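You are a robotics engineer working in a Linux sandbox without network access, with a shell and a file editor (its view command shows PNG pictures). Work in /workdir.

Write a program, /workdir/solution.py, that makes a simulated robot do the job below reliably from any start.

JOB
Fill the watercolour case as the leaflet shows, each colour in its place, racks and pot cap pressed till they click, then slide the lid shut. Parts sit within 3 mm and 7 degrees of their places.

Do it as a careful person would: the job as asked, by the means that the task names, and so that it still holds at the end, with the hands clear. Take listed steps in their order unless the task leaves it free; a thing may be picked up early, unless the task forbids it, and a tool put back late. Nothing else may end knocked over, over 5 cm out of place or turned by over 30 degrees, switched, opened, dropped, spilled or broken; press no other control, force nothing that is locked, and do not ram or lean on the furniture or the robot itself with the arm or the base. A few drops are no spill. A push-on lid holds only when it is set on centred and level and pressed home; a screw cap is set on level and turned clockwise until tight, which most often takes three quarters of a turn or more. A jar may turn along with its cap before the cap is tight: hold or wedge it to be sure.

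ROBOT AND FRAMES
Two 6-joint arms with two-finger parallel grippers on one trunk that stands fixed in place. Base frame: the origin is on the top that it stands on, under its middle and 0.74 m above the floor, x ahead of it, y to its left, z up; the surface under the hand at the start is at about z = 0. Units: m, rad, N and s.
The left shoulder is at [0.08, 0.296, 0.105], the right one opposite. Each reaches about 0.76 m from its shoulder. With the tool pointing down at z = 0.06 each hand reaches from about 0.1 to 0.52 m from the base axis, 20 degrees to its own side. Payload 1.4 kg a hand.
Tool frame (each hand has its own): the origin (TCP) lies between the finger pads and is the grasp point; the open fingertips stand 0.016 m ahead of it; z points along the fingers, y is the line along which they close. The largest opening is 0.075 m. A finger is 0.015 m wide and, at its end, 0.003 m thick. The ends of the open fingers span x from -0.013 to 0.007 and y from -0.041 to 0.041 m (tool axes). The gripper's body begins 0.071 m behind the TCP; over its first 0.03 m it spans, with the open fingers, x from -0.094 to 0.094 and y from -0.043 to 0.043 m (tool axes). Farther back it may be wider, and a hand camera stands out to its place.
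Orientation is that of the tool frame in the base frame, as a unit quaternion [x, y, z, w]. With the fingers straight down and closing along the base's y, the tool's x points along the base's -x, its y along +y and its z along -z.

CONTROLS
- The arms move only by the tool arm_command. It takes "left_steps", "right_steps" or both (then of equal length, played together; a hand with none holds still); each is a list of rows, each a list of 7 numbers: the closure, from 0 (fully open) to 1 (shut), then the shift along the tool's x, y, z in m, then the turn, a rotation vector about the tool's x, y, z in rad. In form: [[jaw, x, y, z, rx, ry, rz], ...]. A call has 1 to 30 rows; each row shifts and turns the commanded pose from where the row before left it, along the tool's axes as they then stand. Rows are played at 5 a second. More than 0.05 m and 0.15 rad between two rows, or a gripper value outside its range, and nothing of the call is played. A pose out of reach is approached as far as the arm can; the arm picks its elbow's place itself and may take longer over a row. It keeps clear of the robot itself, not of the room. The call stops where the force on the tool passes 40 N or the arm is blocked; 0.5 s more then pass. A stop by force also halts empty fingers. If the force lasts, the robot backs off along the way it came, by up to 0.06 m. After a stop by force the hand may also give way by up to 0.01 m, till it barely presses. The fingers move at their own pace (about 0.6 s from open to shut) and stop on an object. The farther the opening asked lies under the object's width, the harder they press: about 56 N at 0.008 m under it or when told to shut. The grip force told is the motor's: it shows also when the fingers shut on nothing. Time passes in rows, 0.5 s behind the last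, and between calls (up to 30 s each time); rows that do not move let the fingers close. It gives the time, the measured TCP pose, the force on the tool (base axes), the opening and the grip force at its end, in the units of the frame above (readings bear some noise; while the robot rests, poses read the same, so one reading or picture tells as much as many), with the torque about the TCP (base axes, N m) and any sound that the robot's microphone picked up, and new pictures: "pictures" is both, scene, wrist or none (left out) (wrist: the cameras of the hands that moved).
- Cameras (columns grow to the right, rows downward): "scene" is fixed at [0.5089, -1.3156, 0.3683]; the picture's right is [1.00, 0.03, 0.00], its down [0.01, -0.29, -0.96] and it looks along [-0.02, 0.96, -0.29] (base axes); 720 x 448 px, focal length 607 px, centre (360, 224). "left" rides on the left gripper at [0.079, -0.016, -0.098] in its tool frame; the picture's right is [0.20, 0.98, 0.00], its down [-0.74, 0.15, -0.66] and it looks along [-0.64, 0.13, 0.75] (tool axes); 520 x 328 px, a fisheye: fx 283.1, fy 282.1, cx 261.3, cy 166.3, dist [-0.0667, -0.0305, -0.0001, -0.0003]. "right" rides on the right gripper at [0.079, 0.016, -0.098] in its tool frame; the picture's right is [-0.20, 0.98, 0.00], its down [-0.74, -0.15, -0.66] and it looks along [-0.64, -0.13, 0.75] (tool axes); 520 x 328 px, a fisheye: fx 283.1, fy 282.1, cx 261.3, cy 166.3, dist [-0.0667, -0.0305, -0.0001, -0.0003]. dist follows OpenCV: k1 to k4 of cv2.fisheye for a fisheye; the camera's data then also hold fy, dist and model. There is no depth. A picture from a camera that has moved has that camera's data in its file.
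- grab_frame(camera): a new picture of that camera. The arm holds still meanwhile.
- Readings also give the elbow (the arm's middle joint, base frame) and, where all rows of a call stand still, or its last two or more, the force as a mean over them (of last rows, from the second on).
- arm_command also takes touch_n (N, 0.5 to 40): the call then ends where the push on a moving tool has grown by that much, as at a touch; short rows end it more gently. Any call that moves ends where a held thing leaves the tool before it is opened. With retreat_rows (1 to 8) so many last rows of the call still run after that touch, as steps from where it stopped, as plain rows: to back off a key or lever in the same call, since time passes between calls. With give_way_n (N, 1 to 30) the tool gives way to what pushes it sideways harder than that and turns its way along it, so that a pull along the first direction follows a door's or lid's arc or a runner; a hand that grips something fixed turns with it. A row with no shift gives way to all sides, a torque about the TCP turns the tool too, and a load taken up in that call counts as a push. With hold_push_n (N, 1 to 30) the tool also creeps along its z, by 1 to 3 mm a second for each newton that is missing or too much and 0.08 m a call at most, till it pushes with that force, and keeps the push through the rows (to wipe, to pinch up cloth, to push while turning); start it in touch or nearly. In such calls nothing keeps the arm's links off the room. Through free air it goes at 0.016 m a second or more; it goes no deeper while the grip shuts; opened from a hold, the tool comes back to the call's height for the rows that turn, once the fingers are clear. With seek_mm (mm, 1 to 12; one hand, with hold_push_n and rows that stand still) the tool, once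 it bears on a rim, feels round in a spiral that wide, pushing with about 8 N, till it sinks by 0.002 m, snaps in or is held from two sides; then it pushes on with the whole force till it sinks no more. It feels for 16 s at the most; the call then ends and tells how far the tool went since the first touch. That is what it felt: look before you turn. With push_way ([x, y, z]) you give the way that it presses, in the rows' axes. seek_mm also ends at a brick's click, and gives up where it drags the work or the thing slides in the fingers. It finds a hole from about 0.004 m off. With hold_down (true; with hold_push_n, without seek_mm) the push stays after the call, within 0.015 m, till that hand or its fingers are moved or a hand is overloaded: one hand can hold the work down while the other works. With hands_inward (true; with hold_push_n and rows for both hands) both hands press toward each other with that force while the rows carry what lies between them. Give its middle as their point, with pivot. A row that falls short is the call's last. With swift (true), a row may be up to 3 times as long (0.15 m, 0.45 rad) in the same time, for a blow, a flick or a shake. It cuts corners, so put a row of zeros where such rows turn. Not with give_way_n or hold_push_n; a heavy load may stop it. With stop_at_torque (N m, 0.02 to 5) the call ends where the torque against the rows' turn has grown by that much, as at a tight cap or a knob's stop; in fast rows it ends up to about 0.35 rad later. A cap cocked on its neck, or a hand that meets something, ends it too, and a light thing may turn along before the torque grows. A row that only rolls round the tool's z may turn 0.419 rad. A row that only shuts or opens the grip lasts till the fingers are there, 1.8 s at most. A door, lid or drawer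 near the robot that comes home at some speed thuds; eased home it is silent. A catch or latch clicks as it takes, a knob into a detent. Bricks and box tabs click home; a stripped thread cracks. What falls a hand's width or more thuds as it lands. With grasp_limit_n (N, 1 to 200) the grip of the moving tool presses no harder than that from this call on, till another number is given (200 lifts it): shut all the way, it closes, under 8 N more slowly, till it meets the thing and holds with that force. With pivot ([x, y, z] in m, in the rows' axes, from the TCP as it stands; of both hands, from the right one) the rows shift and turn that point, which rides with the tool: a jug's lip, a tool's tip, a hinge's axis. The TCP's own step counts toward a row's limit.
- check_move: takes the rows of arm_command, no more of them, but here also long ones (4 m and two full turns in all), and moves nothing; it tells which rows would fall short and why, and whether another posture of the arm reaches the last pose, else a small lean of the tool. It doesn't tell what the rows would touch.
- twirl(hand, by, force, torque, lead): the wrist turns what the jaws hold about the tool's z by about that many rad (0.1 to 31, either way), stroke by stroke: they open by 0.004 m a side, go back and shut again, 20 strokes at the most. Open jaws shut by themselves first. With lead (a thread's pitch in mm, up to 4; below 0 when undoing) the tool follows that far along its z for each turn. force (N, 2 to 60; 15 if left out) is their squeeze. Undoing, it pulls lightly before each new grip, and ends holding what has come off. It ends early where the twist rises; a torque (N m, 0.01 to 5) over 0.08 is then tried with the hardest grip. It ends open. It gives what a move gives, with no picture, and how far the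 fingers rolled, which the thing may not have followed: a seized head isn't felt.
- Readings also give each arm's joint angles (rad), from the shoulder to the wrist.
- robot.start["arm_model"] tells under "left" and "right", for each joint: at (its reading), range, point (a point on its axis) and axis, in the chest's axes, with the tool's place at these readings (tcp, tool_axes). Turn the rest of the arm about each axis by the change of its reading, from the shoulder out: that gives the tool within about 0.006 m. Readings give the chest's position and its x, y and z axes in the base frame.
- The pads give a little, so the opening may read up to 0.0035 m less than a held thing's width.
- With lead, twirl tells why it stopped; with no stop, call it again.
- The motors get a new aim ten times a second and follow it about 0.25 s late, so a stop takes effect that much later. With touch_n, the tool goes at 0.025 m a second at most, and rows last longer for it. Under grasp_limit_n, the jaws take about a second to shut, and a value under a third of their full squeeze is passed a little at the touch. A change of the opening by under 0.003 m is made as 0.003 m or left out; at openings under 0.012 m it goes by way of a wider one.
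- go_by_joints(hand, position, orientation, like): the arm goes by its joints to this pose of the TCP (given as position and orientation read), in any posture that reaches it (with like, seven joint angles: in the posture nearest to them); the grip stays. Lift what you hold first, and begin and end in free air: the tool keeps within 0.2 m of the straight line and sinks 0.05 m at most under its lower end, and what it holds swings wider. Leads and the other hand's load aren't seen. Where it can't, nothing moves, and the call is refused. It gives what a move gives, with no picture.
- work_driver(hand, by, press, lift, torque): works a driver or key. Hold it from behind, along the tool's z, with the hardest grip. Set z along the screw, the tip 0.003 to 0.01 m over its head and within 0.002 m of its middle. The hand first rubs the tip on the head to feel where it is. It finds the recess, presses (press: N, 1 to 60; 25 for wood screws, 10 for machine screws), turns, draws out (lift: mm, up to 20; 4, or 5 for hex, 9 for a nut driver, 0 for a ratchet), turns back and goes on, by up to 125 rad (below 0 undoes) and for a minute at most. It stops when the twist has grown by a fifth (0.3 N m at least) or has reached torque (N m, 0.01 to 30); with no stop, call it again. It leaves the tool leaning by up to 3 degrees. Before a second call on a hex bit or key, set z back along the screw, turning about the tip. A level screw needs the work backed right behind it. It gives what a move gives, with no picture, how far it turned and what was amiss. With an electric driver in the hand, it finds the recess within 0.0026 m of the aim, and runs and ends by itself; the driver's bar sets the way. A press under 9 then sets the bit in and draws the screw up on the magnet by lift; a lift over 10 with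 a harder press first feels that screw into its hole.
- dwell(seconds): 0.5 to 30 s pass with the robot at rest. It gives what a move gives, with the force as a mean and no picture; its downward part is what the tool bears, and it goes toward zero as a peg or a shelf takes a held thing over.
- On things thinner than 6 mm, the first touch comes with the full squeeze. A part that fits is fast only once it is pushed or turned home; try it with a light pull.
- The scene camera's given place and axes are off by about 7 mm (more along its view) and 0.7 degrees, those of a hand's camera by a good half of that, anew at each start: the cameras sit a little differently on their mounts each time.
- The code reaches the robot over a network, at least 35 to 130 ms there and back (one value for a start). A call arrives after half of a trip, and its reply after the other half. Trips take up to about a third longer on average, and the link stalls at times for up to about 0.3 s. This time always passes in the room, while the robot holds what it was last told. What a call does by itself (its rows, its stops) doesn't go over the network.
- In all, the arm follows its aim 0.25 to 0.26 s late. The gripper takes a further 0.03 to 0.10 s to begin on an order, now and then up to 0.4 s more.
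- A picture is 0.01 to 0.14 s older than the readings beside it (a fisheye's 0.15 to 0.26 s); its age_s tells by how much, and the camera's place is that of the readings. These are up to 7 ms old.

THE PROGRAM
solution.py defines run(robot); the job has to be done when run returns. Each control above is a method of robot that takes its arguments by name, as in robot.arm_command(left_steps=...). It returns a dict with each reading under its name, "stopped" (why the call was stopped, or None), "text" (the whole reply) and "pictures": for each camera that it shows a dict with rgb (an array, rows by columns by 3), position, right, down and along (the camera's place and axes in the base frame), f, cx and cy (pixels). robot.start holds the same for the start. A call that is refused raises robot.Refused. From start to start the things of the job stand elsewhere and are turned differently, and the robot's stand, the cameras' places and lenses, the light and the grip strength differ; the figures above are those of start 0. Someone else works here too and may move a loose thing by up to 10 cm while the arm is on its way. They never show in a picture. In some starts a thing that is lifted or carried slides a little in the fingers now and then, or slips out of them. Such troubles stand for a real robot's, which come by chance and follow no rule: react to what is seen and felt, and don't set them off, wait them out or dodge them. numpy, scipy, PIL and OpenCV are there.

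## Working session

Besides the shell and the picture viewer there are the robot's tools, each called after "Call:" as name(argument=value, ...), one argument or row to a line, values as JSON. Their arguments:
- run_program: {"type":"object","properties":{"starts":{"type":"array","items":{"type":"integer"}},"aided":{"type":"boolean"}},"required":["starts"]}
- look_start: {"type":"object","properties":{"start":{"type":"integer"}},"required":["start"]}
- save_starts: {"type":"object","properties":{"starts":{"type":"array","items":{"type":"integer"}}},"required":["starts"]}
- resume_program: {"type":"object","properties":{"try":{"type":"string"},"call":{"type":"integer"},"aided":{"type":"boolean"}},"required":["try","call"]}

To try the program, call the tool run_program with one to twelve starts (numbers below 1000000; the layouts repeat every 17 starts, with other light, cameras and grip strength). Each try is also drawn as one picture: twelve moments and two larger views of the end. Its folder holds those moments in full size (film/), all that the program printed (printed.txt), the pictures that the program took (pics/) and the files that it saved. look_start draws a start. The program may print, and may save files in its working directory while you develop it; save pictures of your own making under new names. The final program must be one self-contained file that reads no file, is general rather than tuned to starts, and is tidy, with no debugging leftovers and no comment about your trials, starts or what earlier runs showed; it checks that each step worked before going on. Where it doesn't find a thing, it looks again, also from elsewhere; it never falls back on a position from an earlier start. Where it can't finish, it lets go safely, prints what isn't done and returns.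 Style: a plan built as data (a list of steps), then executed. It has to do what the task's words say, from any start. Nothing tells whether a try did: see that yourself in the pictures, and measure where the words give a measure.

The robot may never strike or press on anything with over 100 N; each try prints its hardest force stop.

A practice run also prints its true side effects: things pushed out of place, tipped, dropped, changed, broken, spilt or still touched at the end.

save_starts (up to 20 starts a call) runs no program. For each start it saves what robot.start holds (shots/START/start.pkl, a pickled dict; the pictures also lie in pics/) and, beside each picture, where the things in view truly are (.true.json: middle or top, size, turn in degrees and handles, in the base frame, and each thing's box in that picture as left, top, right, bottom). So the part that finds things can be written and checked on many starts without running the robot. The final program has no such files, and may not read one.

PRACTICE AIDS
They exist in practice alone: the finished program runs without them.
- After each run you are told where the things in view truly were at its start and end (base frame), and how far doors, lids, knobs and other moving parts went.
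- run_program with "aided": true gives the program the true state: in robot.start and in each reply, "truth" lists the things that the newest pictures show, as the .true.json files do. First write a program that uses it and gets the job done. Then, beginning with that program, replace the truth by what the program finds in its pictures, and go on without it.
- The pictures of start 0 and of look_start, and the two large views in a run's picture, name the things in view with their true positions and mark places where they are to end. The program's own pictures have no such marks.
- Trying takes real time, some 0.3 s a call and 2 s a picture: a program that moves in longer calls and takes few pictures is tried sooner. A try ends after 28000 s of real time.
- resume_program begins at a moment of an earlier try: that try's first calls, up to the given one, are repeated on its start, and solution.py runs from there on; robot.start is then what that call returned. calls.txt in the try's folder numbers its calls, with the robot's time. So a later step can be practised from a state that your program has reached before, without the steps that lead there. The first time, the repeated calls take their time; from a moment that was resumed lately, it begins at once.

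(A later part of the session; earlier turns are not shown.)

```bash
cd /workdir && cat nn.sh; for s in 17 18 20 22 27 29 31 33; do echo "--- $s"; grep -E "STEP|sweeps|^[0-9]+ down|^[0-9]+ open|SITS" runs/055_start$s/notes.txt | cut -c1-150 | grep -v STEP | head -24; done
```

```text
#!/bin/bash
# nn.sh RUN from to : notes without the chatter
./nt.sh $1 $2 $3 | grep -v "relocate\|find_box\|EXC\|stops so far: [0-9]*\(, the hardest at 40 N\)\?$" | sed 's/stops so far: [0-9]*\(, the hardest at 40 N\)\? | //; s/; the commanded pose is now the measured one//; s/approached as far as the arm can: //' | cut -c1-${W:-150}
--- 17
63 sweeps [5.6 1.1]
64 down [-0.2 0.8 -1.3 | 0.1 -0.0 0.4] T(-1.1 -2.2 6.1 y46 t0)
66 open T(0.2 0.4 3.1 y47 t12)
72 SITS well [0.93, 0.87] [-2.5  1.1 -0.1] T(-0.0 3.6 0.1 y49 t0)
75 SITS well [0.93, 0.87, 0.94] [-2.5  1.3 -0.6] T(-0.0 3.6 0.1 y49 t0)
78 SITS well [0.93, 0.87, 0.94, 0.89] [-2.5  1.2 -0.4] T(-0.0 3.6 0.1 y49 t0)
117 sweeps [6.5 1.5]
118 down [-0.5 -0.5 -1.7 | -0.1 -0.2 0.1] T(-3.3 -1.9 7.1 y-45 t1)
120 open T(0.2 0.4 0.1 y-45 t0)
126 SITS well [0.92, 0.88] [-1.2  1.3 -0.4] T(0.2 2.4 0.1 y-45 t0)
129 SITS well [0.92, 0.88, 0.94] [-1.3  1.3 -0.7] T(0.2 2.4 0.1 y-45 t0)
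132 SITS well [0.92, 0.88, 0.94, 0.89] [-1.3  1.3 -0.4] T(0.2 2.4 0.1 y-45 t0)
304 sweeps [6.6 1.1]
305 down [0.9 -0.8 -1.5 | -0.1 0.0 -0.2] T(-2.6 -3.8 7.1 y44 t6)
307 open T(-1.4 -1.2 4.1 y45 t17)
313 SITS well [0.91, 0.88] [-0.4  1.1  0.2] T(0.3 1.6 0.1 y47 t0)
--- 18
63 sweeps [5.6 5.6]
64 down [-2.1 -0.6 0.9 | 0.0 0.5 -0.1] T(-6.2 0.3 6.1 y58 t1)
66 open T(-3.9 0.2 5.1 y59 t18)
72 SITS well [0.92, 0.93] [ 0.4 -0.3 -1. ] T(0.5 0.1 0.1 y60 t0)
--- 20
73 sweeps [5.5 0.8]
74 down [-0.7 1.3 1.6 | 0.1 0.1 0.1] T(3.5 -1.7 6.1 y-14 t0)
76 open T(0.2 -0.2 0.1 y-14 t0)
82 SITS well [0.83, 0.91] [-0.6  0.2 -0.4] T(0.1 0.8 0.1 y-14 t0)
214 sweeps [0.5 5.2]
215 down [-1.8 -0.5 2.4 | -0.1 0.0 -0.2] T(-3.1 -1.2 5.1 y-2 t4)
217 open T(0.9 -0.5 0.1 y-4 t0)
223 SITS well [0.74, 0.88] [-0.6  0.2 -0.8] T(0.7 0.5 0.1 y-5 t0)
256 sweeps [-1.4  3.7]
257 down [-2.0 -0.8 0.5 | -0.0 0.2 -0.4] T(2.2 1.4 5.6 y89 t0)
259 open T(0.4 0.1 2.6 y-90 t12)
265 SITS pot [0.72, 0.66] [ 0.7  0.  -3.1] T(-0.6 -0.1 -0.4 y88 t0)
280 sweeps [-2.2  2.5]
281 down [1.1 -3.2 2.1 | -0.7 -0.7 0.0] 
283 open 
289 SITS cap [0.47, 0.67] [-2.2  3.5 -2.9] 
292 SITS cap [0.49, 0.66, 0.73] [-2.6  3.7 -1.8] 
295 SITS cap [0.47, 0.66, 0.73, 0.66] [-2.8  3.7 -2.1] 
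--- 22
62 sweeps [ 9.4 11.5]
63 down [-1.9 1.1 0.4 | 0.0 0.1 0.2] T(-4.1 2.3 6.1 y-75 t1)
65 open T(-1.8 0.2 4.1 y-77 t18)
71 SITS well [0.92, 0.95] [ 0.6  0.1 -0.7] T(0.0 -0.6 0.1 y-76 t0)
105 sweeps [5.6 1.2]
106 down [-0.9 -0.0 1.0 | -0.0 0.1 0.1] T(0.7 -4.7 5.1 y17 t1)
108 open T(-0.3 -2.1 3.1 y18 t16)
114 SITS well [0.81, 0.87] [-0.2  0.5 -0.1] T(-0.4 0.2 0.1 y16 t0)
151 sweeps [4.1 2. ]
152 down [-0.8 -0.1 -2.5 | -0.1 -0.2 -0.2] T(-1.7 -4.9 7.6 y-41 t1)
154 open T(-0.9 -0.8 3.6 y-41 t13)
160 SITS pot [0.56, 0.67] [ 0.9  1.2 -0.3] T(-0.9 -0.8 3.6 y-41 t13)
171 sweeps [-0.7  2.7]
172 down [-1.0 -0.7 -0.6 | -0.1 0.0 -0.1] 
174 open 
180 SITS cap [0.45, 0.67] [ 0.1 -0.6  1.2] 
210 SITS brush [0.74, 0.49] [-1.3 -0.4 -0. ] T(-0.3 -0.1 0.0 y0 t19)
--- 27
59 sweeps [5.8 0.8]
60 down [-1.8 0.1 3.6 | 0.1 0.3 0.1] T(2.6 -1.1 5.1 y31 t0)
62 open T(-0.2 -0.4 0.1 y30 t0)
68 SITS well [0.92, 0.9] [-0.4  0.3 -0.5] T(-0.7 0.5 0.1 y30 t0)
101 sweeps [-0.9  2.2]
102 down [-2.5 -1.4 1.1 | -0.2 0.2 -0.2] T(-3.5 -1.7 5.1 y-17 t0)
104 open T(0.4 -0.5 0.1 y-18 t0)
110 SITS well [0.84, 0.91] [-0.4  0.5 -1. ] T(-0.1 0.3 0.1 y-18 t0)
141 sweeps [1.2 5.7]
142 down [-2.7 1.0 1.2 | 0.2 0.4 -0.0] T(1.7 2.1 5.6 y-21 t1)
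144 open T(-0.4 -0.3 2.6 y-21 t11)
150 SITS pot [0.71, 0.65] [ 0.3  0.4 -0.9] T(-0.4 -0.3 -0.4 y-21 t0)
216 sweeps [-3.   2.3]
217 down [-1.7 0.5 1.5 | 0.0 0.4 -0.1] 
219 open 
225 SITS cap [0.45, 0.69] [-0.2 -0.5 -0.1] 
256 SITS brush [0.67, 0.42] [-1.1 -1.1  1.3] T(-0.4 -0.5 0.0 y0 t11)
--- 29
61 sweeps [3.3 4.9]
62 down [-2.3 0.0 -0.2 | 0.0 0.4 -0.3] T(4.6 2.3 6.1 y75 t1)
64 open T(1.9 0.7 4.1 y76 t19)
70 SITS well [0.9, 0.87] [-0.9 -0.4 -1. ] T(-0.2 1.1 0.1 y73 t0)
100 sweeps [0.2 4. ]
101 down [-1.6 -0.8 -3.0 | -0.0 0.2 -0.0] T(-0.7 0.3 0.1 y-15 t1)
103 open T(-0.7 0.3 0.1 y-15 t0)
109 SITS well [0.63, 0.89] [ 0.2 -0.4 -0.9] T(-0.7 0.3 0.1 y-15 t0)
140 sweeps [7.6 2.9]
141 down [-2.0 1.2 -0.3 | 0.2 0.3 -0.1] T(-0.8 2.8 5.6 y-17 t1)
143 open T(-0.6 -0.1 2.6 y-16 t11)
149 SITS pot [0.56, 0.57] [0.  1.  1.1] T(-0.6 -0.1 -0.4 y-14 t0)
153 SITS pot [0.56, 0.58, 0.55] [ 0.1  0.5 -0.4] T(-0.6 -0.1 -0.4 y-14 t0)
156 SITS pot [0.56, 0.59, 0.53, 0.67] [ 0.1  0.5 -0.5] T(-0.6 -0.1 -0.4 y-14 t0)
197 sweeps [7.7 5.4]
198 down [-0.1 0.4 -2.6 | 0.0 0.2 0.1] T(-0.1 3.5 6.6 y-15 t1)
200 open T(0.1 0.7 3.6 y-14 t12)
206 SITS pot [0.62, 0.52] [-1.8  0.7 -1. ] T(2.8 1.8 -0.4 y-15 t0)
210 SITS pot [0.63, 0.53, 0.62] [-1.6  0.6 -1.1] T(2.8 1.8 -0.4 y-15 t0)
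213 SITS pot [0.63, 0.52, 0.62, 0.76] [-2.   0.5 -1.2] T(2.8 1.8 -0.4 y-15 t0)
280 sweeps [8.  5.2]
281 down [-1.8 -0.2 -3.0 | 0.1 0.2 0.2] T(1.8 5.8 8.6 y-24 t1)
283 open T(0.6 2.9 4.6 y-24 t16)
289 SITS pot [0.59, 0.63] [-2.   0.6  1. ] T(2.0 1.2 -0.4 y-15 t0)
--- 31
53 sweeps [6.4 1.3]
54 down [-2.2 -0.9 -0.1 | -0.2 0.4 0.2] T(0.0 -4.6 5.1 y3 t1)
56 open T(0.2 -1.4 4.1 y3 t18)
62 SITS well [0.92, 0.88] [-0.3  0.3 -0.1] T(-0.4 0.5 0.1 y0 t0)
74 sweeps [5.  1.6]
75 down [-2.3 0.8 -1.0 | 0.0 0.2 0.1] T(-1.8 -3.6 5.1 y-49 t1)
77 open T(-0.5 -1.1 4.1 y-48 t17)
83 SITS well [0.87, 0.88] [ 0.1  0.7 -0. ] T(0.2 0.1 0.1 y-45 t0)
95 sweeps [-0.2  5.2]
96 down [-1.6 -0.8 -3.0 | -0.3 0.4 -0.3] T(0.5 0.3 2.6 y-20 t1)
98 open T(0.5 0.3 -0.4 y-20 t0)
104 SITS pot [0.72, 0.62] [ 1.1  0.4 -1. ] T(0.8 -0.7 -0.4 y-20 t0)
117 sweeps [0.2 2.8]
118 down [-3.7 -1.5 0.4 | 0.1 0.4 -0.2] 
120 open 
126 SITS cap [0.43, 0.65] [ 0.7 -0.5  0.9] 
156 SITS brush [0.57, 0.48] [-1.3 -0.2 -0.9] T(0.5 0.8 0.0 y0 t11)
--- 33
96 sweeps [8.  8.8]
97 down [-2.0 -0.1 0.6 | -0.1 0.3 -0.3] T(2.3 0.9 5.1 y8 t1)
99 open T(-0.0 -1.1 3.1 y7 t16)
105 SITS well [0.9, 0.93] [-0.8 -0.6 -1.2] T(-0.6 -0.3 0.1 y6 t0)
```

```bash
cd /workdir && cat t103.py; grep -n "SEAT\|RECESS\|recess" src/c_scene.py; cat > t104.py <<'E'
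import pickle,sys,glob,numpy as np
run=sys.argv[1]; a,b=int(sys.argv[2]),int(sys.argv[3]); names=sys.argv[4].split(',')
L=pickle.load(open(glob.glob('runs/%s*/log.pkl'%run)[0],'rb'))['log']
for c,n,k,r in L:
    if a<=c<=b and r.get('truth'):
        print(c,n,[(t['name'][:12],np.round(np.array(t['centre'])*1000,1).tolist(),t['yaw'],t['tilt']) for t in r['truth'] if any(x in t['name'] for x in names)])
E
python t104.py 055_start17 60 78 case,well | cut -c1-250
```

```text
# t103.py run:call:x,y,z(case mm) ... crops without overlays
from vw import *
import os
ims=[];half=int(os.environ.get('H',45));sc=int(os.environ.get('S',4))
for a in sys.argv[1:]:
    r,c,p=a.split(':');V,_=views_of(r);c=min(V,key=lambda k:abs(k-int(c)));v=V[c];im=canvas(v,sc,.8)
    im=crop(im,v,apply(v.e['case'],MM*np.array(eval(p))),half,sc).copy();cv2.putText(im,r[-2:]+':%d'%c,(4,16),0,.55,(0,255,255),2);ims.append(im)
sheet(ims,int(os.environ.get('C',4)))
60 arm_command [('watercolour ', [394.0, -317.0, 26.0], 71.0, 0), ('mixing well', [505.0, -503.0, 70.0], -45.0, 0), ('mixing well', [708.0, -622.0, 15.0], 32.0, 0)]
61 go_by_joints [('watercolour ', [394.0, -317.0, 26.0], 71.0, 0), ('mixing well', [505.0, -503.0, 73.0], -45.0, 0), ('mixing well', [708.0, -622.0, 15.0], 32.0, 0)]
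62 arm_command [('watercolour ', [394.0, -317.0, 26.0], 71.0, 0), ('mixing well', [442.0, -263.0, 71.0], -63.0, 1), ('mixing well', [708.0, -622.0, 15.0], 32.0, 0)]
63 grab_frame [('watercolour ', [394.0, -317.0, 26.0], 71.0, 0), ('mixing well', [442.0, -263.0, 71.0], -63.0, 1), ('mixing well', [708.0, -622.0, 15.0], 32.0, 0)]
64 arm_command [('watercolour ', [394.0, -317.0, 26.0], 71.0, 0), ('mixing well', [445.0, -268.0, 27.0], -63.0, 0), ('mixing well', [708.0, -622.0, 15.0], 32.0, 0)]
65 arm_command [('watercolour ', [394.0, -317.0, 26.0], 71.0, 0), ('mixing well', [445.0, -268.0, 27.0], -63.0, 0), ('mixing well', [708.0, -622.0, 15.0], 32.0, 0)]
66 arm_command [('watercolour ', [394.0, -317.0, 26.0], 71.0, 0), ('mixing well', [443.0, -266.0, 24.0], -62.0, 12), ('mixing well', [708.0, -622.0, 15.0], 32.0, 0)]
67 arm_command [('watercolour ', [394.0, -317.0, 26.0], 71.0, 0), ('mixing well', [442.0, -266.0, 21.0], -60.0, 0), ('mixing well', [708.0, -622.0, 15.0], 32.0, 0)]
68 arm_command [('watercolour ', [394.0, -317.0, 26.0], 71.0, 0), ('mixing well', [442.0, -266.0, 21.0], -60.0, 0), ('mixing well', [708.0, -622.0, 15.0], 32.0, 0)]
69 grab_frame [('watercolour ', [394.0, -317.0, 26.0], 71.0, 0), ('mixing well', [442.0, -266.0, 21.0], -60.0, 0), ('mixing well', [708.0, -622.0, 15.0], 32.0, 0)]
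70 go_by_joints [('watercolour ', [394.0, -317.0, 26.0], 71.0, 0), ('mixing well', [442.0, -266.0, 21.0], -60.0, 0), ('mixing well', [708.0, -622.0, 15.0], 32.0, 0)]
71 arm_command [('watercolour ', [394.0, -317.0, 26.0], 71.0, 0), ('mixing well', [442.0, -266.0, 21.0], -60.0, 0), ('mixing well', [708.0, -622.0, 15.0], 32.0, 0)]
72 grab_frame [('watercolour ', [394.0, -317.0, 26.0], 71.0, 0), ('mixing well', [442.0, -266.0, 21.0], -60.0, 0), ('mixing well', [708.0, -622.0, 15.0], 32.0, 0)]
73 go_by_joints [('watercolour ', [394.0, -317.0, 26.0], 71.0, 0), ('mixing well', [442.0, -266.0, 21.0], -60.0, 0), ('mixing well', [708.0, -622.0, 15.0], 32.0, 0)]
74 arm_command [('watercolour ', [394.0, -317.0, 26.0], 71.0, 0), ('mixing well', [442.0, -266.0, 21.0], -60.0, 0), ('mixing well', [708.0, -622.0, 15.0], 32.0, 0)]
75 grab_frame [('watercolour ', [394.0, -317.0, 26.0], 71.0, 0), ('mixing well', [442.0, -266.0, 21.0], -60.0, 0), ('mixing well', [708.0, -622.0, 15.0], 32.0, 0)]
76 go_by_joints [('watercolour ', [394.0, -317.0, 26.0], 71.0, 0), ('mixing well', [442.0, -266.0, 21.0], -60.0, 0), ('mixing well', [708.0, -622.0, 15.0], 32.0, 0)]
77 arm_command [('watercolour ', [394.0, -317.0, 26.0], 71.0, 0), ('mixing well', [442.0, -266.0, 21.0], -60.0, 0), ('mixing well', [708.0, -622.0, 15.0], 32.0, 0)]
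78 grab_frame [('watercolour ', [394.0, -317.0, 26.0], 71.0, 0), ('mixing well', [442.0, -266.0, 21.0], -60.0, 0), ('mixing well', [708.0, -622.0, 15.0], 32.0, 0)]
```

```bash
cd /workdir && cat > e1.py <<'E'
from ed import *
sub('l_worker', '''            if not self.approach(part, move):
                continue
            self.take(part, move)
            if move.last:
                return self.insert(part, move, step)
''', '''            if not self.approach(part, move):
                continue
            self.take(part, move)
            if move.last:
                return self.insert(move.arm, step, inv(seat) @ move.end)
''')
sub('l_worker', '''    def insert(self, part, move, step):
        """Lead a held part into its seat, and look at it from more sides till it is seen to sit there."""
        arm, room = move.arm, self.room
        equal = inv(room.case.T @ step.T) @ move.end
        step.way(self, arm, step, equal, self.go(arm, hover(move.end @ inv(arm.hold))))
''', '''    def insert(self, arm, step, equal):
        """Lead a held part into its seat, turned by one of its symmetries, and look from more sides till it is seen to sit there."""
        room, part = self.room, arm.held
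        step.way(self, arm, step, equal, self.go(arm, hover(room.case.T @ step.T @ equal @ inv(arm.hold))))
''')
E
python e1.py && for s in 17 18 20 27 29 33; do echo "--- $s"; grep -E "TROUBLE" runs/055_start$s/notes.txt | cut -c1-110; done; W=170 ./nn.sh 055_start20 85 135
```

```text
--- 17
78 TROUBLE inner well the inner well is not to be seen in its seat t0 138s
132 TROUBLE inner well the inner well is not to be seen in its seat t1 185s
175 TROUBLE inner well the right arm was held up: it fell short t2 230s
205 TROUBLE inner well the hand did not get to the well t3 296s
236 TROUBLE inner well the well is not where it was t4 359s
323 TROUBLE outer well the well did not come along t5 475s
346 TROUBLE outer well the right arm was held up: it fell short t6 510s
401 TROUBLE outer well the outer well is out of reach t7 568s
426 TROUBLE outer well the outer well is out of reach t8 596s
451 TROUBLE outer well the outer well is out of reach t9 614s
507 TROUBLE outer well the outer well is out of reach t10 686s
532 TROUBLE outer well the outer well is out of reach t11 706s
557 TROUBLE outer well the outer well is out of reach t12 723s
--- 18
91 TROUBLE outer well the well is not where it was t0 171s
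175 TROUBLE outer well the well did not come along t1 296s
228 TROUBLE outer well the outer well is out of reach t2 377s
255 TROUBLE outer well the outer well is out of reach t3 403s
280 TROUBLE outer well the outer well is out of reach t4 425s
335 TROUBLE outer well the outer well is out of reach t5 507s
360 TROUBLE outer well the outer well is out of reach t6 530s
385 TROUBLE outer well the outer well is out of reach t7 549s
--- 20
95 TROUBLE outer well the hand did not get to the well t0 151s
123 TROUBLE outer well the hand did not get to the well t1 179s
295 TROUBLE pot cap the pot cap is not to be seen in its seat t2 410s
374 TROUBLE pot cap the pot cap was not found t3 507s
482 TROUBLE pot cap the pot cap was not found t4 645s
561 TROUBLE pot cap the pot cap was not found t5 732s
641 TROUBLE pot cap the pot cap was not found t6 815s
746 TROUBLE pot cap the pot cap was not found t7 934s
825 TROUBLE pot cap the pot cap was not found t8 1006s
908 TROUBLE pot cap the pot cap was not found t9 1087s
--- 27
159 TROUBLE pot cap the cap is not where it was t0 226s
--- 29
156 TROUBLE pot the pot is not to be seen in its seat t0 230s
213 TROUBLE pot the pot is not to be seen in its seat t1 299s
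295 TROUBLE pot the pot is not to be seen in its seat t2 415s
350 TROUBLE pot the pot is not to be seen in its seat t3 468s
405 TROUBLE pot the pot is not to be seen in its seat t4 527s
537 TROUBLE pot cap the pot cap is not to be seen in its seat t5 674s
617 TROUBLE pot cap the pot cap was not found t6 758s
725 TROUBLE pot cap the pot cap was not found t7 893s
805 TROUBLE pot cap the pot cap was not found t8 981s
881 TROUBLE pot cap the pot cap was not found t9 1063s
988 TROUBLE pot cap the pot cap was not found t10 1192s
1066 TROUBLE pot cap the pot cap was not found t11 1276s
1145 TROUBLE pot cap the pot cap was not found t12 1364s
--- 33
48 TROUBLE inner well the well is not where it was t0 124s
158 TROUBLE outer well the outer well was not found t1 258s
238 TROUBLE outer well the outer well was not found t2 373s
346 TROUBLE outer well the outer well was not found t3 523s
442 TROUBLE outer well the well is not where it was t4 642s
517 TROUBLE outer well the right arm was held up: stopped in row 4 (right hand): the held thing left the tool;
623 TROUBLE outer well the outer well was not found t6 848s
702 TROUBLE outer well the outer well was not found t7 927s
727 TROUBLE outer well the outer well is out of reach t8 965s
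85 spot well None ['0.62', '0.61'] [3.2 -0.9 1.2 | -0.1 0.0 -0.1] tilt 1
87 feel: seen 1.2 felt [5.6 5.6] [ 4.3 -3.5  3.1] step 14 depth 8
88 spot well None ['0.52'] [1.0 -0.8 -0.8 | 0.4 0.4 -0.3] tilt 0
88 miss [-7.0 -1.6 4.2 | 0.1 -1.9 -0.0]
89 miss [-5.2 -1.5 1.7 | 0.1 -1.3 0.1]
90 miss [-9.4 -1.5 -3.7 | 0.2 -1.8 0.1]
91 miss [-9.1 -1.2 -6.0 | 0.1 -1.4 0.1]
92 miss [-6.9 -0.8 -4.8 | 0.1 -1.1 0.1]
93 miss [-4.0 -0.9 -3.5 | 0.2 -0.6 0.1]
94 miss [-11.1 -1.2 -6.5 | 0.3 -1.9 -0.0]
95 TROUBLE outer well the hand did not get to the well t0 151s
110 search 7 views; found [('brush', np.float64(0.74)), ('cap', np.float64(0.69)), ('well', np.float64(0.7)), ('pot', np.float64(0.6))] 18
110 STEP outer well None
110 == outer well right False cost 1.6 r 0.64 tilt 45>45 w 32 c 0.0
113 spot well None ['0.66', '0.66'] [5.2 3.1 1.5 | 0.3 -0.4 0.7] tilt 1
115 feel: seen -1.4 felt [3.6 9.6] [ 1.8 -2.8  5. ] step 14 depth 8
116 spot well None ['0.69'] [0.3 -2.9 -2.2 | 0.5 -0.3 0.8] tilt 1
116 miss [-15.0 -7.3 14.3 | 2.6 -3.0 -1.4]
117 miss [-0.5 -0.5 4.6 | 0.2 -0.6 -0.6]
118 miss [-7.1 -0.1 -2.5 | 0.3 -0.7 -0.7]
119 miss [-3.3 -0.4 0.2 | 0.5 -0.4 -0.2]
120 miss [-8.0 -1.6 -2.6 | 0.7 -0.6 -0.4]
121 miss [-4.1 0.6 -2.2 | 0.3 -0.1 -0.1]
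122 miss [-8.3 -1.8 -2.7 | 0.7 -0.8 -0.5]
123 TROUBLE outer well the hand did not get to the well t1 179s
```

```bash
cd /workdir && cat t85.py; python t85.py 055_start20 84 123 | cut -c1-200; W=170 ./nn.sh 055_start20 135 175
```

```text
# t85.py RUN from to: per call: rows, tcp, force, aim-motor
from dl import *
run,a,b=sys.argv[1],int(sys.argv[2]),int(sys.argv[3]);L=pickle.load(open(rundir(run)+'/log.pkl','rb'));w=loadck(run,'s1');lags={l['call']:l for l in L['lags']}
for c,n,kw,r in L['log']:
    if a<=c<=b and n!='grab_frame':
        for arm in w.arms:
            m=arm.motor.copy();arm.read(r)
            if np.abs(m-arm.motor).max()>.003 and c>a or arm.name==kw.get('hand'):
                l=lags.get(c)
                print(c,n[:3],arm.name[0],'pad',np.round(apply(arm.tool,PAD)/MM).astype(int),'t%d'%(tilt_of(arm.tool@DOWN)/DEG),'F',np.round(arm.force).astype(int),'g%.1f'%(arm.gap/MM),'' if l is None else 'lag %s want %s'%(np.round((l['aim']-l['motor'])*100).astype(int),np.round(apply(forward(arm.root,l['path'][-1]),PAD)/MM).astype(int)),(r['stopped'] or '')[:40])Traceback (most recent call last):
  File "/workdir/t85.py", line 3, in <module>
    run,a,b=sys.argv[1],int(sys.argv[2]),int(sys.argv[3]);L=pickle.load(open(rundir(run)+'/log.pkl','rb'));w=loadck(run,'s1');lags={l['call']:l for l in L['lags']}
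                                                                                                             ~~~~~~^^^^^^^^^^
  File "/workdir/dl.py", line 7, in loadck
    return U(open(rundir(run)+'/ck_%s.pkl'%name,'rb')).load()[1]
             ~~~~^^^^^^^^^^^^^^^^^^^^^^^^^^^^^^^^^^^^
FileNotFoundError: [Errno 2] No such file or directory: '/workdir/runs/055_start20/ck_s1.pkl'
```

```bash
cd /workdir && sed -i "s/w=loadck(run,'s1')/w=loadck(run,'s1' if os.path.exists(rundir(run)+'\/ck_s1.pkl') else 's15')/; s/^from dl import \*/from dl import *;import os/" t85.py && ./build.sh >/dev/null; python t85.py 055_start20 84 123 | cut -c1-200 | grep -v "^\(9[6-9]\|10[0-9]\) "; W=170 ./nn.sh 055_start20 135 175
```

```text
Traceback (most recent call last):
  File "/workdir/t85.py", line 10, in <module>
    print(c,n[:3],arm.name[0],'pad',np.round(apply(arm.tool,PAD)/MM).astype(int),'t%d'%(tilt_of(arm.tool@DOWN)/DEG),'F',np.round(arm.force).astype(int),'g%.1f'%(arm.gap/MM),'' if l is None else 'lag %s want %s'%(np.round((l['aim']-l['motor'])*100).astype(int),np.round(apply(forward(arm.root,l['path'][-1]),PAD)/MM).astype(int)),(r['stopped'] or '')[:40])
                                                                                                                                 ^^^^^^^^^
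AttributeError: 'Arm' object has no attribute 'force'
```

```bash
cd /workdir && cat dl.py | head -20; cat build.sh; sed -i "s/np.round(arm.force)/np.round(r[arm.name+'_contact_force'])/" t85.py; python t85.py 055_start20 84 123 | cut -c1-200 | grep -v "^\(9[6-9]\|10[0-9]\) "
```

```text
# load a checkpoint offline
from vw import *
import lib,types
def loadck(run,name):
    class U(pickle.Unpickler):
        def persistent_load(s,n): return None if n=='SPY' else getattr(lib,n)
    return U(open(rundir(run)+'/ck_%s.pkl'%name,'rb')).load()[1]
def mm(x): return '[%.1f %.1f %.1f | %.1f %.1f %.1f]'%(*(x[:3]/MM),*(x[3:]/DEG))
lib.note=lambda *a:print(*[mm(x) if isinstance(x,np.ndarray) and x.shape==(6,) else x for x in a])
#!/bin/bash
# build.sh [extra files]: lib.py = all of src; solution.py = src + extras
cd /workdir; cat src/*.py > lib.py; cat src/*.py "$@" > solution.py
86 arm r pad [ 580 -670   26] t38 F [-1  1  0] g45.6 lag [ 1  4 -3  3 -1 -1] want [ 580 -668   20] 
87 arm r pad [ 581 -670   19] t39 F [ 4 -4  3] g45.6 lag [ 1 -1  0 -1 -1  0] want [ 580 -668    6] 
89 arm r pad [ 579 -669   19] t38 F [ 5 -4  1] g45.6 lag [ 0 -4  2  4 -1  0] want [ 575 -665   17] 
90 arm r pad [ 579 -669   26] t39 F [0 0 2] g45.6 lag [ 0  3 -2  0 -1  0] want [ 575 -665   17] 
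91 arm r pad [ 578 -668   28] t39 F [-4  3  0] g45.6 lag [ 0  3 -1 -2 -1  0] want [ 575 -665   17] 
92 arm r pad [ 577 -667   25] t38 F [-5  4 -1] g45.6 lag [ 0  3 -2 -2 -1  0] want [ 575 -665   17] 
93 arm r pad [ 575 -666   23] t38 F [-5  4 -1] g45.6 lag [ 0  3 -2 -2 -1  0] want [ 575 -665   17] 
94 arm r pad [ 579 -668   29] t39 F [0 0 1] g45.6 lag [ 0  4 -2  0 -1  0] want [ 575 -665   17] 
95 arm r pad [ 576 -666   23] t38 F [-5  4 -1] g45.6 lag [ 0  2 -1 -3  0  1] want [ 575 -665   17] 
111 go_ r pad [ 547 -468  182] t27 F [ 5 -3  2] g45.6  
112 arm r pad [ 558 -668   67] t45 F [-6  6 -1] g45.6 lag [-1  2 -1 -2  2  1] want [ 556 -668   63] 
114 arm r pad [ 582 -668   19] t46 F [-5  5  2] g45.6 lag [ 1  3 -2 -1 -1 -1] want [ 582 -666   12] 
115 arm r pad [ 592 -676   18] t49 F [ 2 -3  5] g45.6 lag [ 1  3  4  2 -2  2] want [ 582 -666   -2] 
117 arm r pad [ 575 -669   14] t46 F [ 4 -4 -1] g45.6 lag [-1 -4  0  5  1  1] want [ 571 -668   17] 
118 arm r pad [ 574 -668   24] t46 F [-6  5 -1] g45.6 lag [ 0  3 -1 -2 -1 -2] want [ 571 -668   17] 
119 arm r pad [ 574 -669   19] t46 F [-2  1  0] g45.6 lag [ 0  3 -3  0 -1 -1] want [ 571 -668   17] 
120 arm r pad [ 575 -670   24] t46 F [-6  4 -1] g45.6 lag [ 0  2  1 -3 -1 -1] want [ 571 -668   17] 
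121 arm r pad [ 572 -668   21] t46 F [-6  5 -1] g45.6 lag [ 0  3 -2 -2 -1 -1] want [ 571 -668   17] 
122 arm r pad [ 575 -670   25] t46 F [-6  6 -1] g45.6 lag [ 0  2  0 -2 -1 -1] want [ 571 -668   17] 
123 arm r pad [ 574 -669   23] t46 F [-4  5  1] g45.6 lag [ 1  2  0 -3 -1 -1] want [ 571 -668   17] 
```

```bash
cd /workdir && cat > t105.py <<'E'
from dl import *
import glob
rows=[]
for d in sorted(glob.glob('runs/05[3-5]_*')):
    try: L=pickle.load(open(d+'/log.pkl','rb'))['lags']
    except Exception: continue
    for l in L:
        if l['still']<1 or np.any(l['force']) or 'rub' not in l: continue
        p=np.vstack([l['q0'],l['path']])
        for j in range(6):
            dq=np.diff(p[:,j]); dq=dq[np.abs(dq)>1e-5]
            if not len(dq): continue
            s=np.sign(dq[-1]); run=0
            for x in dq[::-1]:
                if x*s<0: break
                run+=x
            lev=levers(l['q'])
            rows.append((j,s,abs(run),lev[0],lev[2],l['z'],(l['aim']+l['droop']-l['motor'])[j]*s,l['friction'][j],(l['path'][-1]-l['q'])[j]*s,l['q'][2]))
R=np.array(rows)
for j in (1,2,3):
  print('joint',j)
  for lo,hi in ((.1,.25),(.25,.35),(.35,.42),(.42,.47),(.47,.52),(.52,.7)):
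    out=''
    for s in (1,-1):
      for r0,r1 in ((.01,.035),(.035,9)):
        m=(R[:,0]==j)&(R[:,1]==s)&(R[:,2]>r0)&(R[:,2]<=r1)&(R[:,3]>lo)&(R[:,3]<=hi)&(R[:,5]>.05)
        out+=' | n%3d lag%5.1f f%5.1f short%5.1f±%4.1f'%(m.sum(),*(1000*np.median(R[m][:,k]) for k in (6,7,8)),1000*R[m][:,8].std()) if m.sum()>2 else ' | '+' '*37
    print('%.2f'%lo,out)
E
python t105.py
```

```text
joint 1
0.10  | n 45 lag 13.0 f 11.2 short  1.5± 7.1 | n234 lag 12.7 f 10.3 short  1.7± 5.3 | n 43 lag 11.7 f 10.5 short  0.5± 7.9 | n785 lag  8.8 f  9.5 short -1.4± 4.6
0.25  | n105 lag 20.5 f 16.4 short  3.3± 8.1 | n650 lag 19.4 f 16.6 short  2.3± 4.8 | n 95 lag 19.5 f 18.1 short  1.4± 5.3 | n1002 lag 16.1 f 16.3 short -0.6± 4.5
0.35  | n 51 lag 25.4 f 21.6 short  3.8± 6.3 | n433 lag 25.1 f 22.5 short  2.6± 6.0 | n 96 lag 23.0 f 22.4 short  0.6± 4.2 | n264 lag 22.3 f 22.5 short -0.1± 6.3
0.42  | n 35 lag 30.7 f 26.7 short  4.7± 6.0 | n212 lag 28.4 f 25.6 short  3.2± 7.4 | n 11 lag 25.2 f 26.0 short -1.2± 6.4 | n139 lag 20.9 f 25.6 short -4.6± 7.1
0.47  | n 24 lag 32.0 f 27.8 short  4.4± 6.1 | n243 lag 29.8 f 27.7 short  2.0± 8.0 | n 17 lag 25.9 f 27.8 short -1.9± 8.6 | n 41 lag 24.7 f 28.5 short -4.6± 8.0
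0.52  |                                       | n 51 lag 34.7 f 28.4 short  6.1± 7.5 | n  4 lag 34.2 f 28.1 short  6.7± 4.7 | n 41 lag 29.1 f 28.5 short  0.2±11.8
joint 2
0.10  | n 21 lag 16.9 f 17.0 short -0.4± 7.8 | n643 lag 16.1 f 17.1 short -1.1± 5.3 | n 43 lag 19.2 f 17.2 short  1.6± 6.7 | n423 lag 19.0 f 17.3 short  1.6± 4.9
0.25  | n 71 lag 16.0 f 17.0 short -1.4± 8.9 | n658 lag 16.0 f 17.1 short -1.1± 5.8 | n 52 lag 16.1 f 17.2 short -1.3± 5.8 | n1098 lag 18.2 f 17.1 short  1.0± 5.4
0.35  | n 20 lag 16.3 f 16.7 short -0.8± 8.9 | n235 lag 14.2 f 16.9 short -2.7±11.1 | n 38 lag 16.3 f 17.0 short  0.1± 9.4 | n638 lag 17.7 f 17.0 short  0.9± 9.5
0.42  | n 38 lag 13.2 f 17.3 short -4.7±10.4 | n 32 lag 14.0 f 16.8 short -2.5±12.0 | n 26 lag 16.7 f 17.1 short -0.7±12.7 | n289 lag 19.0 f 16.8 short  2.2±13.0
0.47  | n 41 lag 13.0 f 17.0 short -4.7±12.5 | n 32 lag 14.0 f 16.8 short -3.9±18.4 | n 81 lag 18.1 f 17.4 short  0.5±11.6 | n161 lag 19.4 f 17.2 short  1.9±15.3
0.52  | n  7 lag 18.6 f 17.5 short  0.0±10.2 | n 20 lag 10.6 f 16.7 short -6.2±14.1 | n  6 lag 13.4 f 17.4 short -3.9±12.4 | n 58 lag 16.5 f 17.0 short -0.9±17.1
joint 3
0.10  | n 40 lag 17.5 f 14.2 short  2.3± 8.3 | n731 lag 13.6 f 14.4 short -1.0± 4.8 | n 51 lag 13.0 f 14.8 short -1.7± 5.6 | n303 lag 15.5 f 14.7 short  1.0± 8.5
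0.25  | n 33 lag 12.1 f 14.4 short -1.9± 4.2 | n965 lag 14.0 f 14.3 short -0.2± 4.6 | n 58 lag 13.5 f 14.5 short -1.5± 6.2 | n815 lag 13.9 f 14.3 short -0.4± 6.9
0.35  | n 87 lag 11.3 f 14.5 short -3.0± 9.0 | n642 lag 14.5 f 14.5 short  0.5± 7.3 | n 19 lag 10.5 f 13.6 short -2.2± 5.6 | n140 lag 13.6 f 14.2 short -0.9± 9.2
0.42  | n 13 lag 20.9 f 15.8 short  4.8± 6.9 | n230 lag 16.9 f 15.3 short  2.1±12.7 | n  9 lag 10.5 f 15.4 short -2.1±10.9 | n176 lag 15.1 f 15.9 short  0.0± 8.6
0.47  | n 17 lag 20.3 f 17.5 short  2.5± 6.7 | n 62 lag 19.7 f 16.2 short  3.2±17.8 | n 22 lag 15.8 f 16.1 short -0.4± 9.5 | n236 lag 18.2 f 17.2 short  1.4± 8.9
0.52  | n  6 lag 13.9 f 16.8 short -1.8± 7.9 | n 40 lag 19.5 f 17.2 short  4.0±12.8 |                                       | n 47 lag 16.9 f 17.3 short  0.3± 8.7
```

```bash
cd /workdir && for s in 17 18 22 27 29 33; do echo "--- $s"; grep -B3 -A2 "pinch down" runs/055_start$s/notes.txt | grep -v "^--\|>>\|case 0" | sed 's/T([-0-9. ]* 2[01]\.[0-9] y[-0-9]* t0) //' | cut -c1-140; done
```

```text
--- 17
218 == inner well right False cost 2.2 r 0.32 tilt 19>0 w 2 c 2.0
221 spot well None ['0.57', '0.59'] [1.7 -0.3 -4.7 | -0.0 0.1 -3.5] tilt 90
223 spot well None ['0.61'] [-0.0 1.9 0.4 | 0.2 -1.2 1.6] tilt 89
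224 pinch down [-10.3 -5.3 0.8 | -0.6 -0.2 -0.3] T(-186.2 -396.2 15.0 y-39 t0)
225 pinch against [-11.5 -4.9 -7.3 | -0.9 -0.1 -0.3] T(-186.2 -396.2 15.0 y-39 t0)
226 pinch gap 19.9 tilt 78 T(-186.2 -396.2 15.0 y-39 t0)
313 == outer well right False cost 3.2 r 0.72 tilt 49>0 w 2 c 2.0
317 spot well None ['0.89'] [1.6 -2.4 1.0 | -0.5 0.1 -0.4] tilt 1
319 spot well None ['0.78'] [1.1 0.2 0.7 | -0.4 0.1 -0.3] tilt 2
320 pinch down [-2.7 -1.2 -2.9 | -0.7 -1.2 -0.2] T(-186.4 -398.4 15.0 y-39 t0)
321 pinch against [4.4 -4.8 -2.0 | -0.8 -1.3 -0.3] T(-187.3 -405.1 15.0 y-43 t0)
322 pinch gap 0.0 tilt 0 T(-184.1 -445.2 9.0 y-14 t0)
338 == outer well right False cost 5.3 r 0.77 tilt 61>0 w 2 c 2.0
341 spot well None ['0.76'] [5.0 3.3 2.7 | 0.4 -0.5 0.9] tilt 1
343 spot well None ['0.68'] [1.9 0.6 1.7 | 0.2 -0.1 0.3] tilt 1
344 pinch down [0.6 -0.9 0.7 | -0.5 -3.0 0.2] T(-183.1 -454.3 9.0 y-11 t0)
345 pinch against [6.0 -3.1 3.9 | -0.9 -3.5 -0.0] T(-183.1 -454.3 9.0 y-11 t0)
--- 18
72 == outer well right False cost 3.6 r 0.73 tilt 51>0 w 2 c 2.0
76 spot well None ['0.68', '0.85'] [-0.7 9.3 1.7 | 7.7 6.2 -0.3] tilt 13
78 spot well None ['0.28'] [5.9 -0.2 0.3 | -3.3 -2.7 0.1] tilt 9
79 pinch down [-8.8 0.0 3.2 | -1.3 -1.2 -0.2] T(136.1 -410.4 12.0 y-72 t15)
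80 pinch against [3.0 -4.2 -0.6 | -2.8 -4.4 -0.1] T(141.2 -415.6 12.0 y-76 t12)
81 pinch gap 0.4 tilt 0 T(140.9 -445.1 9.0 y18 t0)
165 == outer well right False cost 3.9 r 0.76 tilt 60>0 w 2 c 2.0
169 spot well None ['0.81'] [2.4 -2.6 0.1 | -0.3 -0.1 -0.1] tilt 0
171 spot well None ['0.76'] [-0.0 -2.0 0.6 | -0.4 0.2 -0.3] tilt 1
172 pinch down [-3.2 5.6 -6.9 | -0.5 0.0 0.2] T(140.9 -445.1 9.0 y18 t0)
173 pinch against [5.3 -0.7 -5.0 | -0.3 -0.8 0.6] T(142.8 -451.9 9.0 y18 t0)
174 pinch gap 0.0 tilt 0 T(138.8 -440.5 15.0 y26 t148)
--- 22
71 == outer well right False cost 2.9 r 0.69 tilt 43>0 w 2 c 2.0
75 spot well None ['0.89'] [1.5 -1.9 -0.1 | -0.4 0.1 -0.2] tilt 1
77 spot well None ['0.85'] [0.3 0.7 -0.1 | -0.2 0.3 -0.4] tilt 2
78 pinch down [-4.6 0.3 -4.3 | -0.5 -0.6 -0.3] T(160.3 -370.2 15.0 y50 t0)
79 pinch against [3.9 -4.3 -4.0 | -0.5 -0.7 -0.2] T(165.1 -376.7 15.0 y46 t0)
80 pinch gap 3.8 tilt 7 T(163.2 -375.9 23.0 y55 t50)
--- 27
110 == pot right False cost 3.2 r 0.70 tilt 48>0 w 2 c 2.0
113 spot pot None ['0.62'] [1.3 -2.4 0.0 | -0.2 -0.0 0.2] tilt 0
115 spot pot None ['0.65'] [0.4 -0.2 1.0 | -0.5 -0.0 0.4] tilt 1
116 pinch down [-4.5 3.4 -4.1 | 0.1 -0.4 0.6] T(-211.4 -391.8 12.0 y49 t0)
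117 pinch against [1.6 -4.1 -3.3 | -0.2 -0.4 0.1] T(-213.6 -397.8 12.0 y51 t0)
118 pinch gap 5.2 tilt 9 T(-218.1 -392.4 22.0 y29 t53)
--- 29
109 == pot right False cost 3.2 r 0.71 tilt 43>0 w 2 c 2.0
112 spot pot None ['0.51'] [-0.8 -0.7 -1.0 | -1.8 -1.0 -1.5] tilt 13
114 spot pot None ['0.50'] [-0.5 -2.3 0.3 | -0.2 0.2 -0.0] tilt 13
115 pinch down [-2.4 0.6 -2.3 | -0.9 -0.9 -0.5] T(-429.0 -17.9 16.0 y68 t14)
116 pinch against [4.0 -3.1 -1.9 | -0.6 -0.9 -0.4] T(-434.0 -17.6 16.0 y57 t13)
117 pinch gap 4.3 tilt 6 T(-435.0 -12.7 22.0 y51 t54)
--- 33
423 == outer well right False cost 3.7 r 0.75 tilt 58>0 w 2 c 2.0
426 spot well None ['0.79'] [-0.3 1.9 -2.0 | 0.1 0.2 0.1] tilt 15
428 spot well None ['0.70'] [1.5 -3.7 0.3 | 0.1 -0.5 -0.3] tilt 14
429 pinch down [-5.4 2.3 -1.3 | -0.6 -1.0 -0.3] T(58.0 -464.3 12.0 y11 t14) T(63.4 -30.4 21.0 y6 t0)
430 pinch against [1.2 -1.8 -3.3 | -0.6 -0.9 -0.2] T(58.3 -469.3 9.0 y12 t0) T(63.4 -30.4 21.0 y6 t0)
431 pinch gap 0.0 tilt 0 T(58.2 -478.5 9.0 y1 t0) T(63.4 -30.4 21.0 y6 t0)
507 == outer well right False cost 4.0 r 0.76 tilt 61>0 w 2 c 2.0
511 spot well None ['0.76'] [3.8 -5.0 1.4 | -0.4 -0.1 -0.1] tilt 1
513 spot well None ['0.71'] [1.6 -1.4 0.9 | -0.6 0.1 -0.5] tilt 2
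514 pinch down [-3.0 0.1 -1.9 | -0.8 -0.9 -0.3] T(60.0 -482.2 9.0 y-2 t0) T(63.4 -30.4 21.0 y6 t0)
515 pinch against [5.8 -3.1 -2.1 | -0.9 -0.9 0.3] T(62.5 -494.5 9.0 y-2 t0) T(63.4 -30.4 21.0 y6 t0)
516 pinch gap 2.5 tilt 2 T(61.2 -493.0 17.0 y3 t66) T(63.4 -30.4 21.0 y6 t0)
```

```bash
cd /workdir && grep -n "def finger_hulls" -A22 src/a_geometry.py; grep -n "^FINGER\|^def hand_balls" -A8 src/a_geometry.py | head -40; grep -n "def well_wire" -B1 -A16 src/c_scene.py; grep "STEP" runs/055_start17/notes.txt | head -3
```

```text
216:FINGER_BALLS = MM * np.array([
217-    [4.5, 1.3, 14, 2], [-3, 1.3, 14, 2], [4.5, 2, 6, 2.5], [-8, 2, 6, 2.5], [4, 2.5, -2, 3],
218-    [-11, 2.5, -2, 3], [3, 3.5, -11, 4], [-14, 3.5, -11, 4], [2, 5.5, -21, 6], [-18, 5.5, -21, 6],
219-    [0, 8, -32, 8], [-22, 8, -32, 8], [-3, 11, -45, 11], [-27, 11, -45, 11],
220-    [-3, 12, -60, 12], [-45, 11, -50, 11], [-65, 12, -61, 12], [-83, 12, -66, 11]])
221-BODY_BALLS = MM * np.array(
222-    [[x, y, -80, 12] for x in (0, -28, -56, -83) for y in (-33, 0, 33)]
223-    + [[-44, 0, z, 36] for z in (-112, -140, -170)] + [[x, 0, -108, 10] for x in (5, 30, 55)])
224-CAMERA_BALL = MM * np.array([87, 0, -107, 21])
--
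237:def hand_balls(side, gap):
238-    camera = CAMERA_BALL + (0, -0.018 * side, 0, 0)
239-    return np.vstack([(FINGER_BALLS + (0, gap / 2, 0, 0)) * (1, s, 1, 1) for s in (1, -1)]
240-                     + [BODY_BALLS, camera])
241-
242-
243-def arm_balls(root, q):
244-    """Balls round the pillar and upper arm, balls round the forearm and wrist, and the tool pose."""
245-    base, shoulder, elbow, pitch, _, _, tool = links(root, q)
0 STEP look over the bench s0 0s
47 STEP inner well s15 109s
103 STEP inner well None
```

```bash
cd /workdir && sed -n 195,236p src/a_geometry.py; grep -n "well_wire\|def cup_wire" -A10 src/c_scene.py | head -50
```

```text
    r = norm(centre[..., :2]) - SHOULDER + WRIST * np.sin(pitch)
    z = centre[..., 2] + WRIST * np.cos(pitch)
    fore = np.hypot(*FOREARM)
    cosine = (r * r + z * z - UPPER_ARM ** 2 - fore ** 2) / (2 * UPPER_ARM * fore)
    bend = np.where(np.abs(cosine) <= 1, np.arccos(np.clip(cosine, -1, 1)), np.nan)
    shoulder = np.arctan2(r, z) - np.arctan2(fore * np.sin(bend), UPPER_ARM + fore * cosine)
    elbow = bend + np.arctan2(FOREARM[1], FOREARM[0])
    return np.stack([yaw, shoulder, elbow, pitch - shoulder - elbow + np.pi,
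                     -np.arcsin(np.clip(M[..., 1, 2], -1, 1)), np.arctan2(M[..., 1, 0], M[..., 1, 1])], -1)


def twists(frames, axes, point):
    """As columns, the nudges of a point that turns about an axis of each frame give."""
    return np.array([[*np.cross(F[:3, axis], point - F[:3, 3]), *F[:3, axis]] for F, axis in zip(frames, axes)]).T


def jacobian(root, q, point):
    return twists(links(root, q), JOINT_AXES, point)


# The robot as balls (x, y, z, radius). The hand's are in the tool frame, a finger's y from its pad.
FINGER_BALLS = MM * np.array([
    [4.5, 1.3, 14, 2], [-3, 1.3, 14, 2], [4.5, 2, 6, 2.5], [-8, 2, 6, 2.5], [4, 2.5, -2, 3],
    [-11, 2.5, -2, 3], [3, 3.5, -11, 4], [-14, 3.5, -11, 4], [2, 5.5, -21, 6], [-18, 5.5, -21, 6],
    [0, 8, -32, 8], [-22, 8, -32, 8], [-3, 11, -45, 11], [-27, 11, -45, 11],
    [-3, 12, -60, 12], [-45, 11, -50, 11], [-65, 12, -61, 12], [-83, 12, -66, 11]])
BODY_BALLS = MM * np.array(
    [[x, y, -80, 12] for x in (0, -28, -56, -83) for y in (-33, 0, 33)]
    + [[-44, 0, z, 36] for z in (-112, -140, -170)] + [[x, 0, -108, 10] for x in (5, 30, 55)])
CAMERA_BALL = MM * np.array([87, 0, -107, 21])
HAND_OUTLINE = MM * np.array([[0, 0, -20, 55], [-45, 0, -80, 65], [-44, 0, -150, 42], [20, 0, -95, 50], [85, 0, -107, 40]])
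UPPER_BALLS = np.array([[0, 0, z, 0.04 if z else 0.048] for z in np.linspace(0, UPPER_ARM, 7)]
                       + [[0, y, UPPER_ARM, 0.04] for y in (-0.03, 0.03)])
FORE_BALLS = np.array([[x, 0, FOREARM[1], 0.038] for x in np.linspace(0.03, FOREARM[0], 6)]
                      + [[FOREARM[0], y, FOREARM[1], 0.038] for y in (-0.03, 0.03)])
MOTOR_BALLS = np.array([[0.035, 0, -WRIST, 0.038], [0.072, 0, -WRIST, 0.04]])
PILLAR_BALLS = np.array([[0, 0, -0.09, 0.038], [0, 0, -0.06, 0.038]])
MAST_BALLS = np.array([[0, 0, 0.01, 0.056], [0, 0, 0.04, 0.057], [0, 0, 0.08, 0.041]]
                      + [[0.004 - 0.31 * s, 0, 0.07 + 0.95 * s, 0.027] for s in np.arange(0.03, 0.75, 0.035)])
FOOT = MM * np.array([39, 103, 59])     # the box round an arm's foot that the controller keeps the hand out of
```

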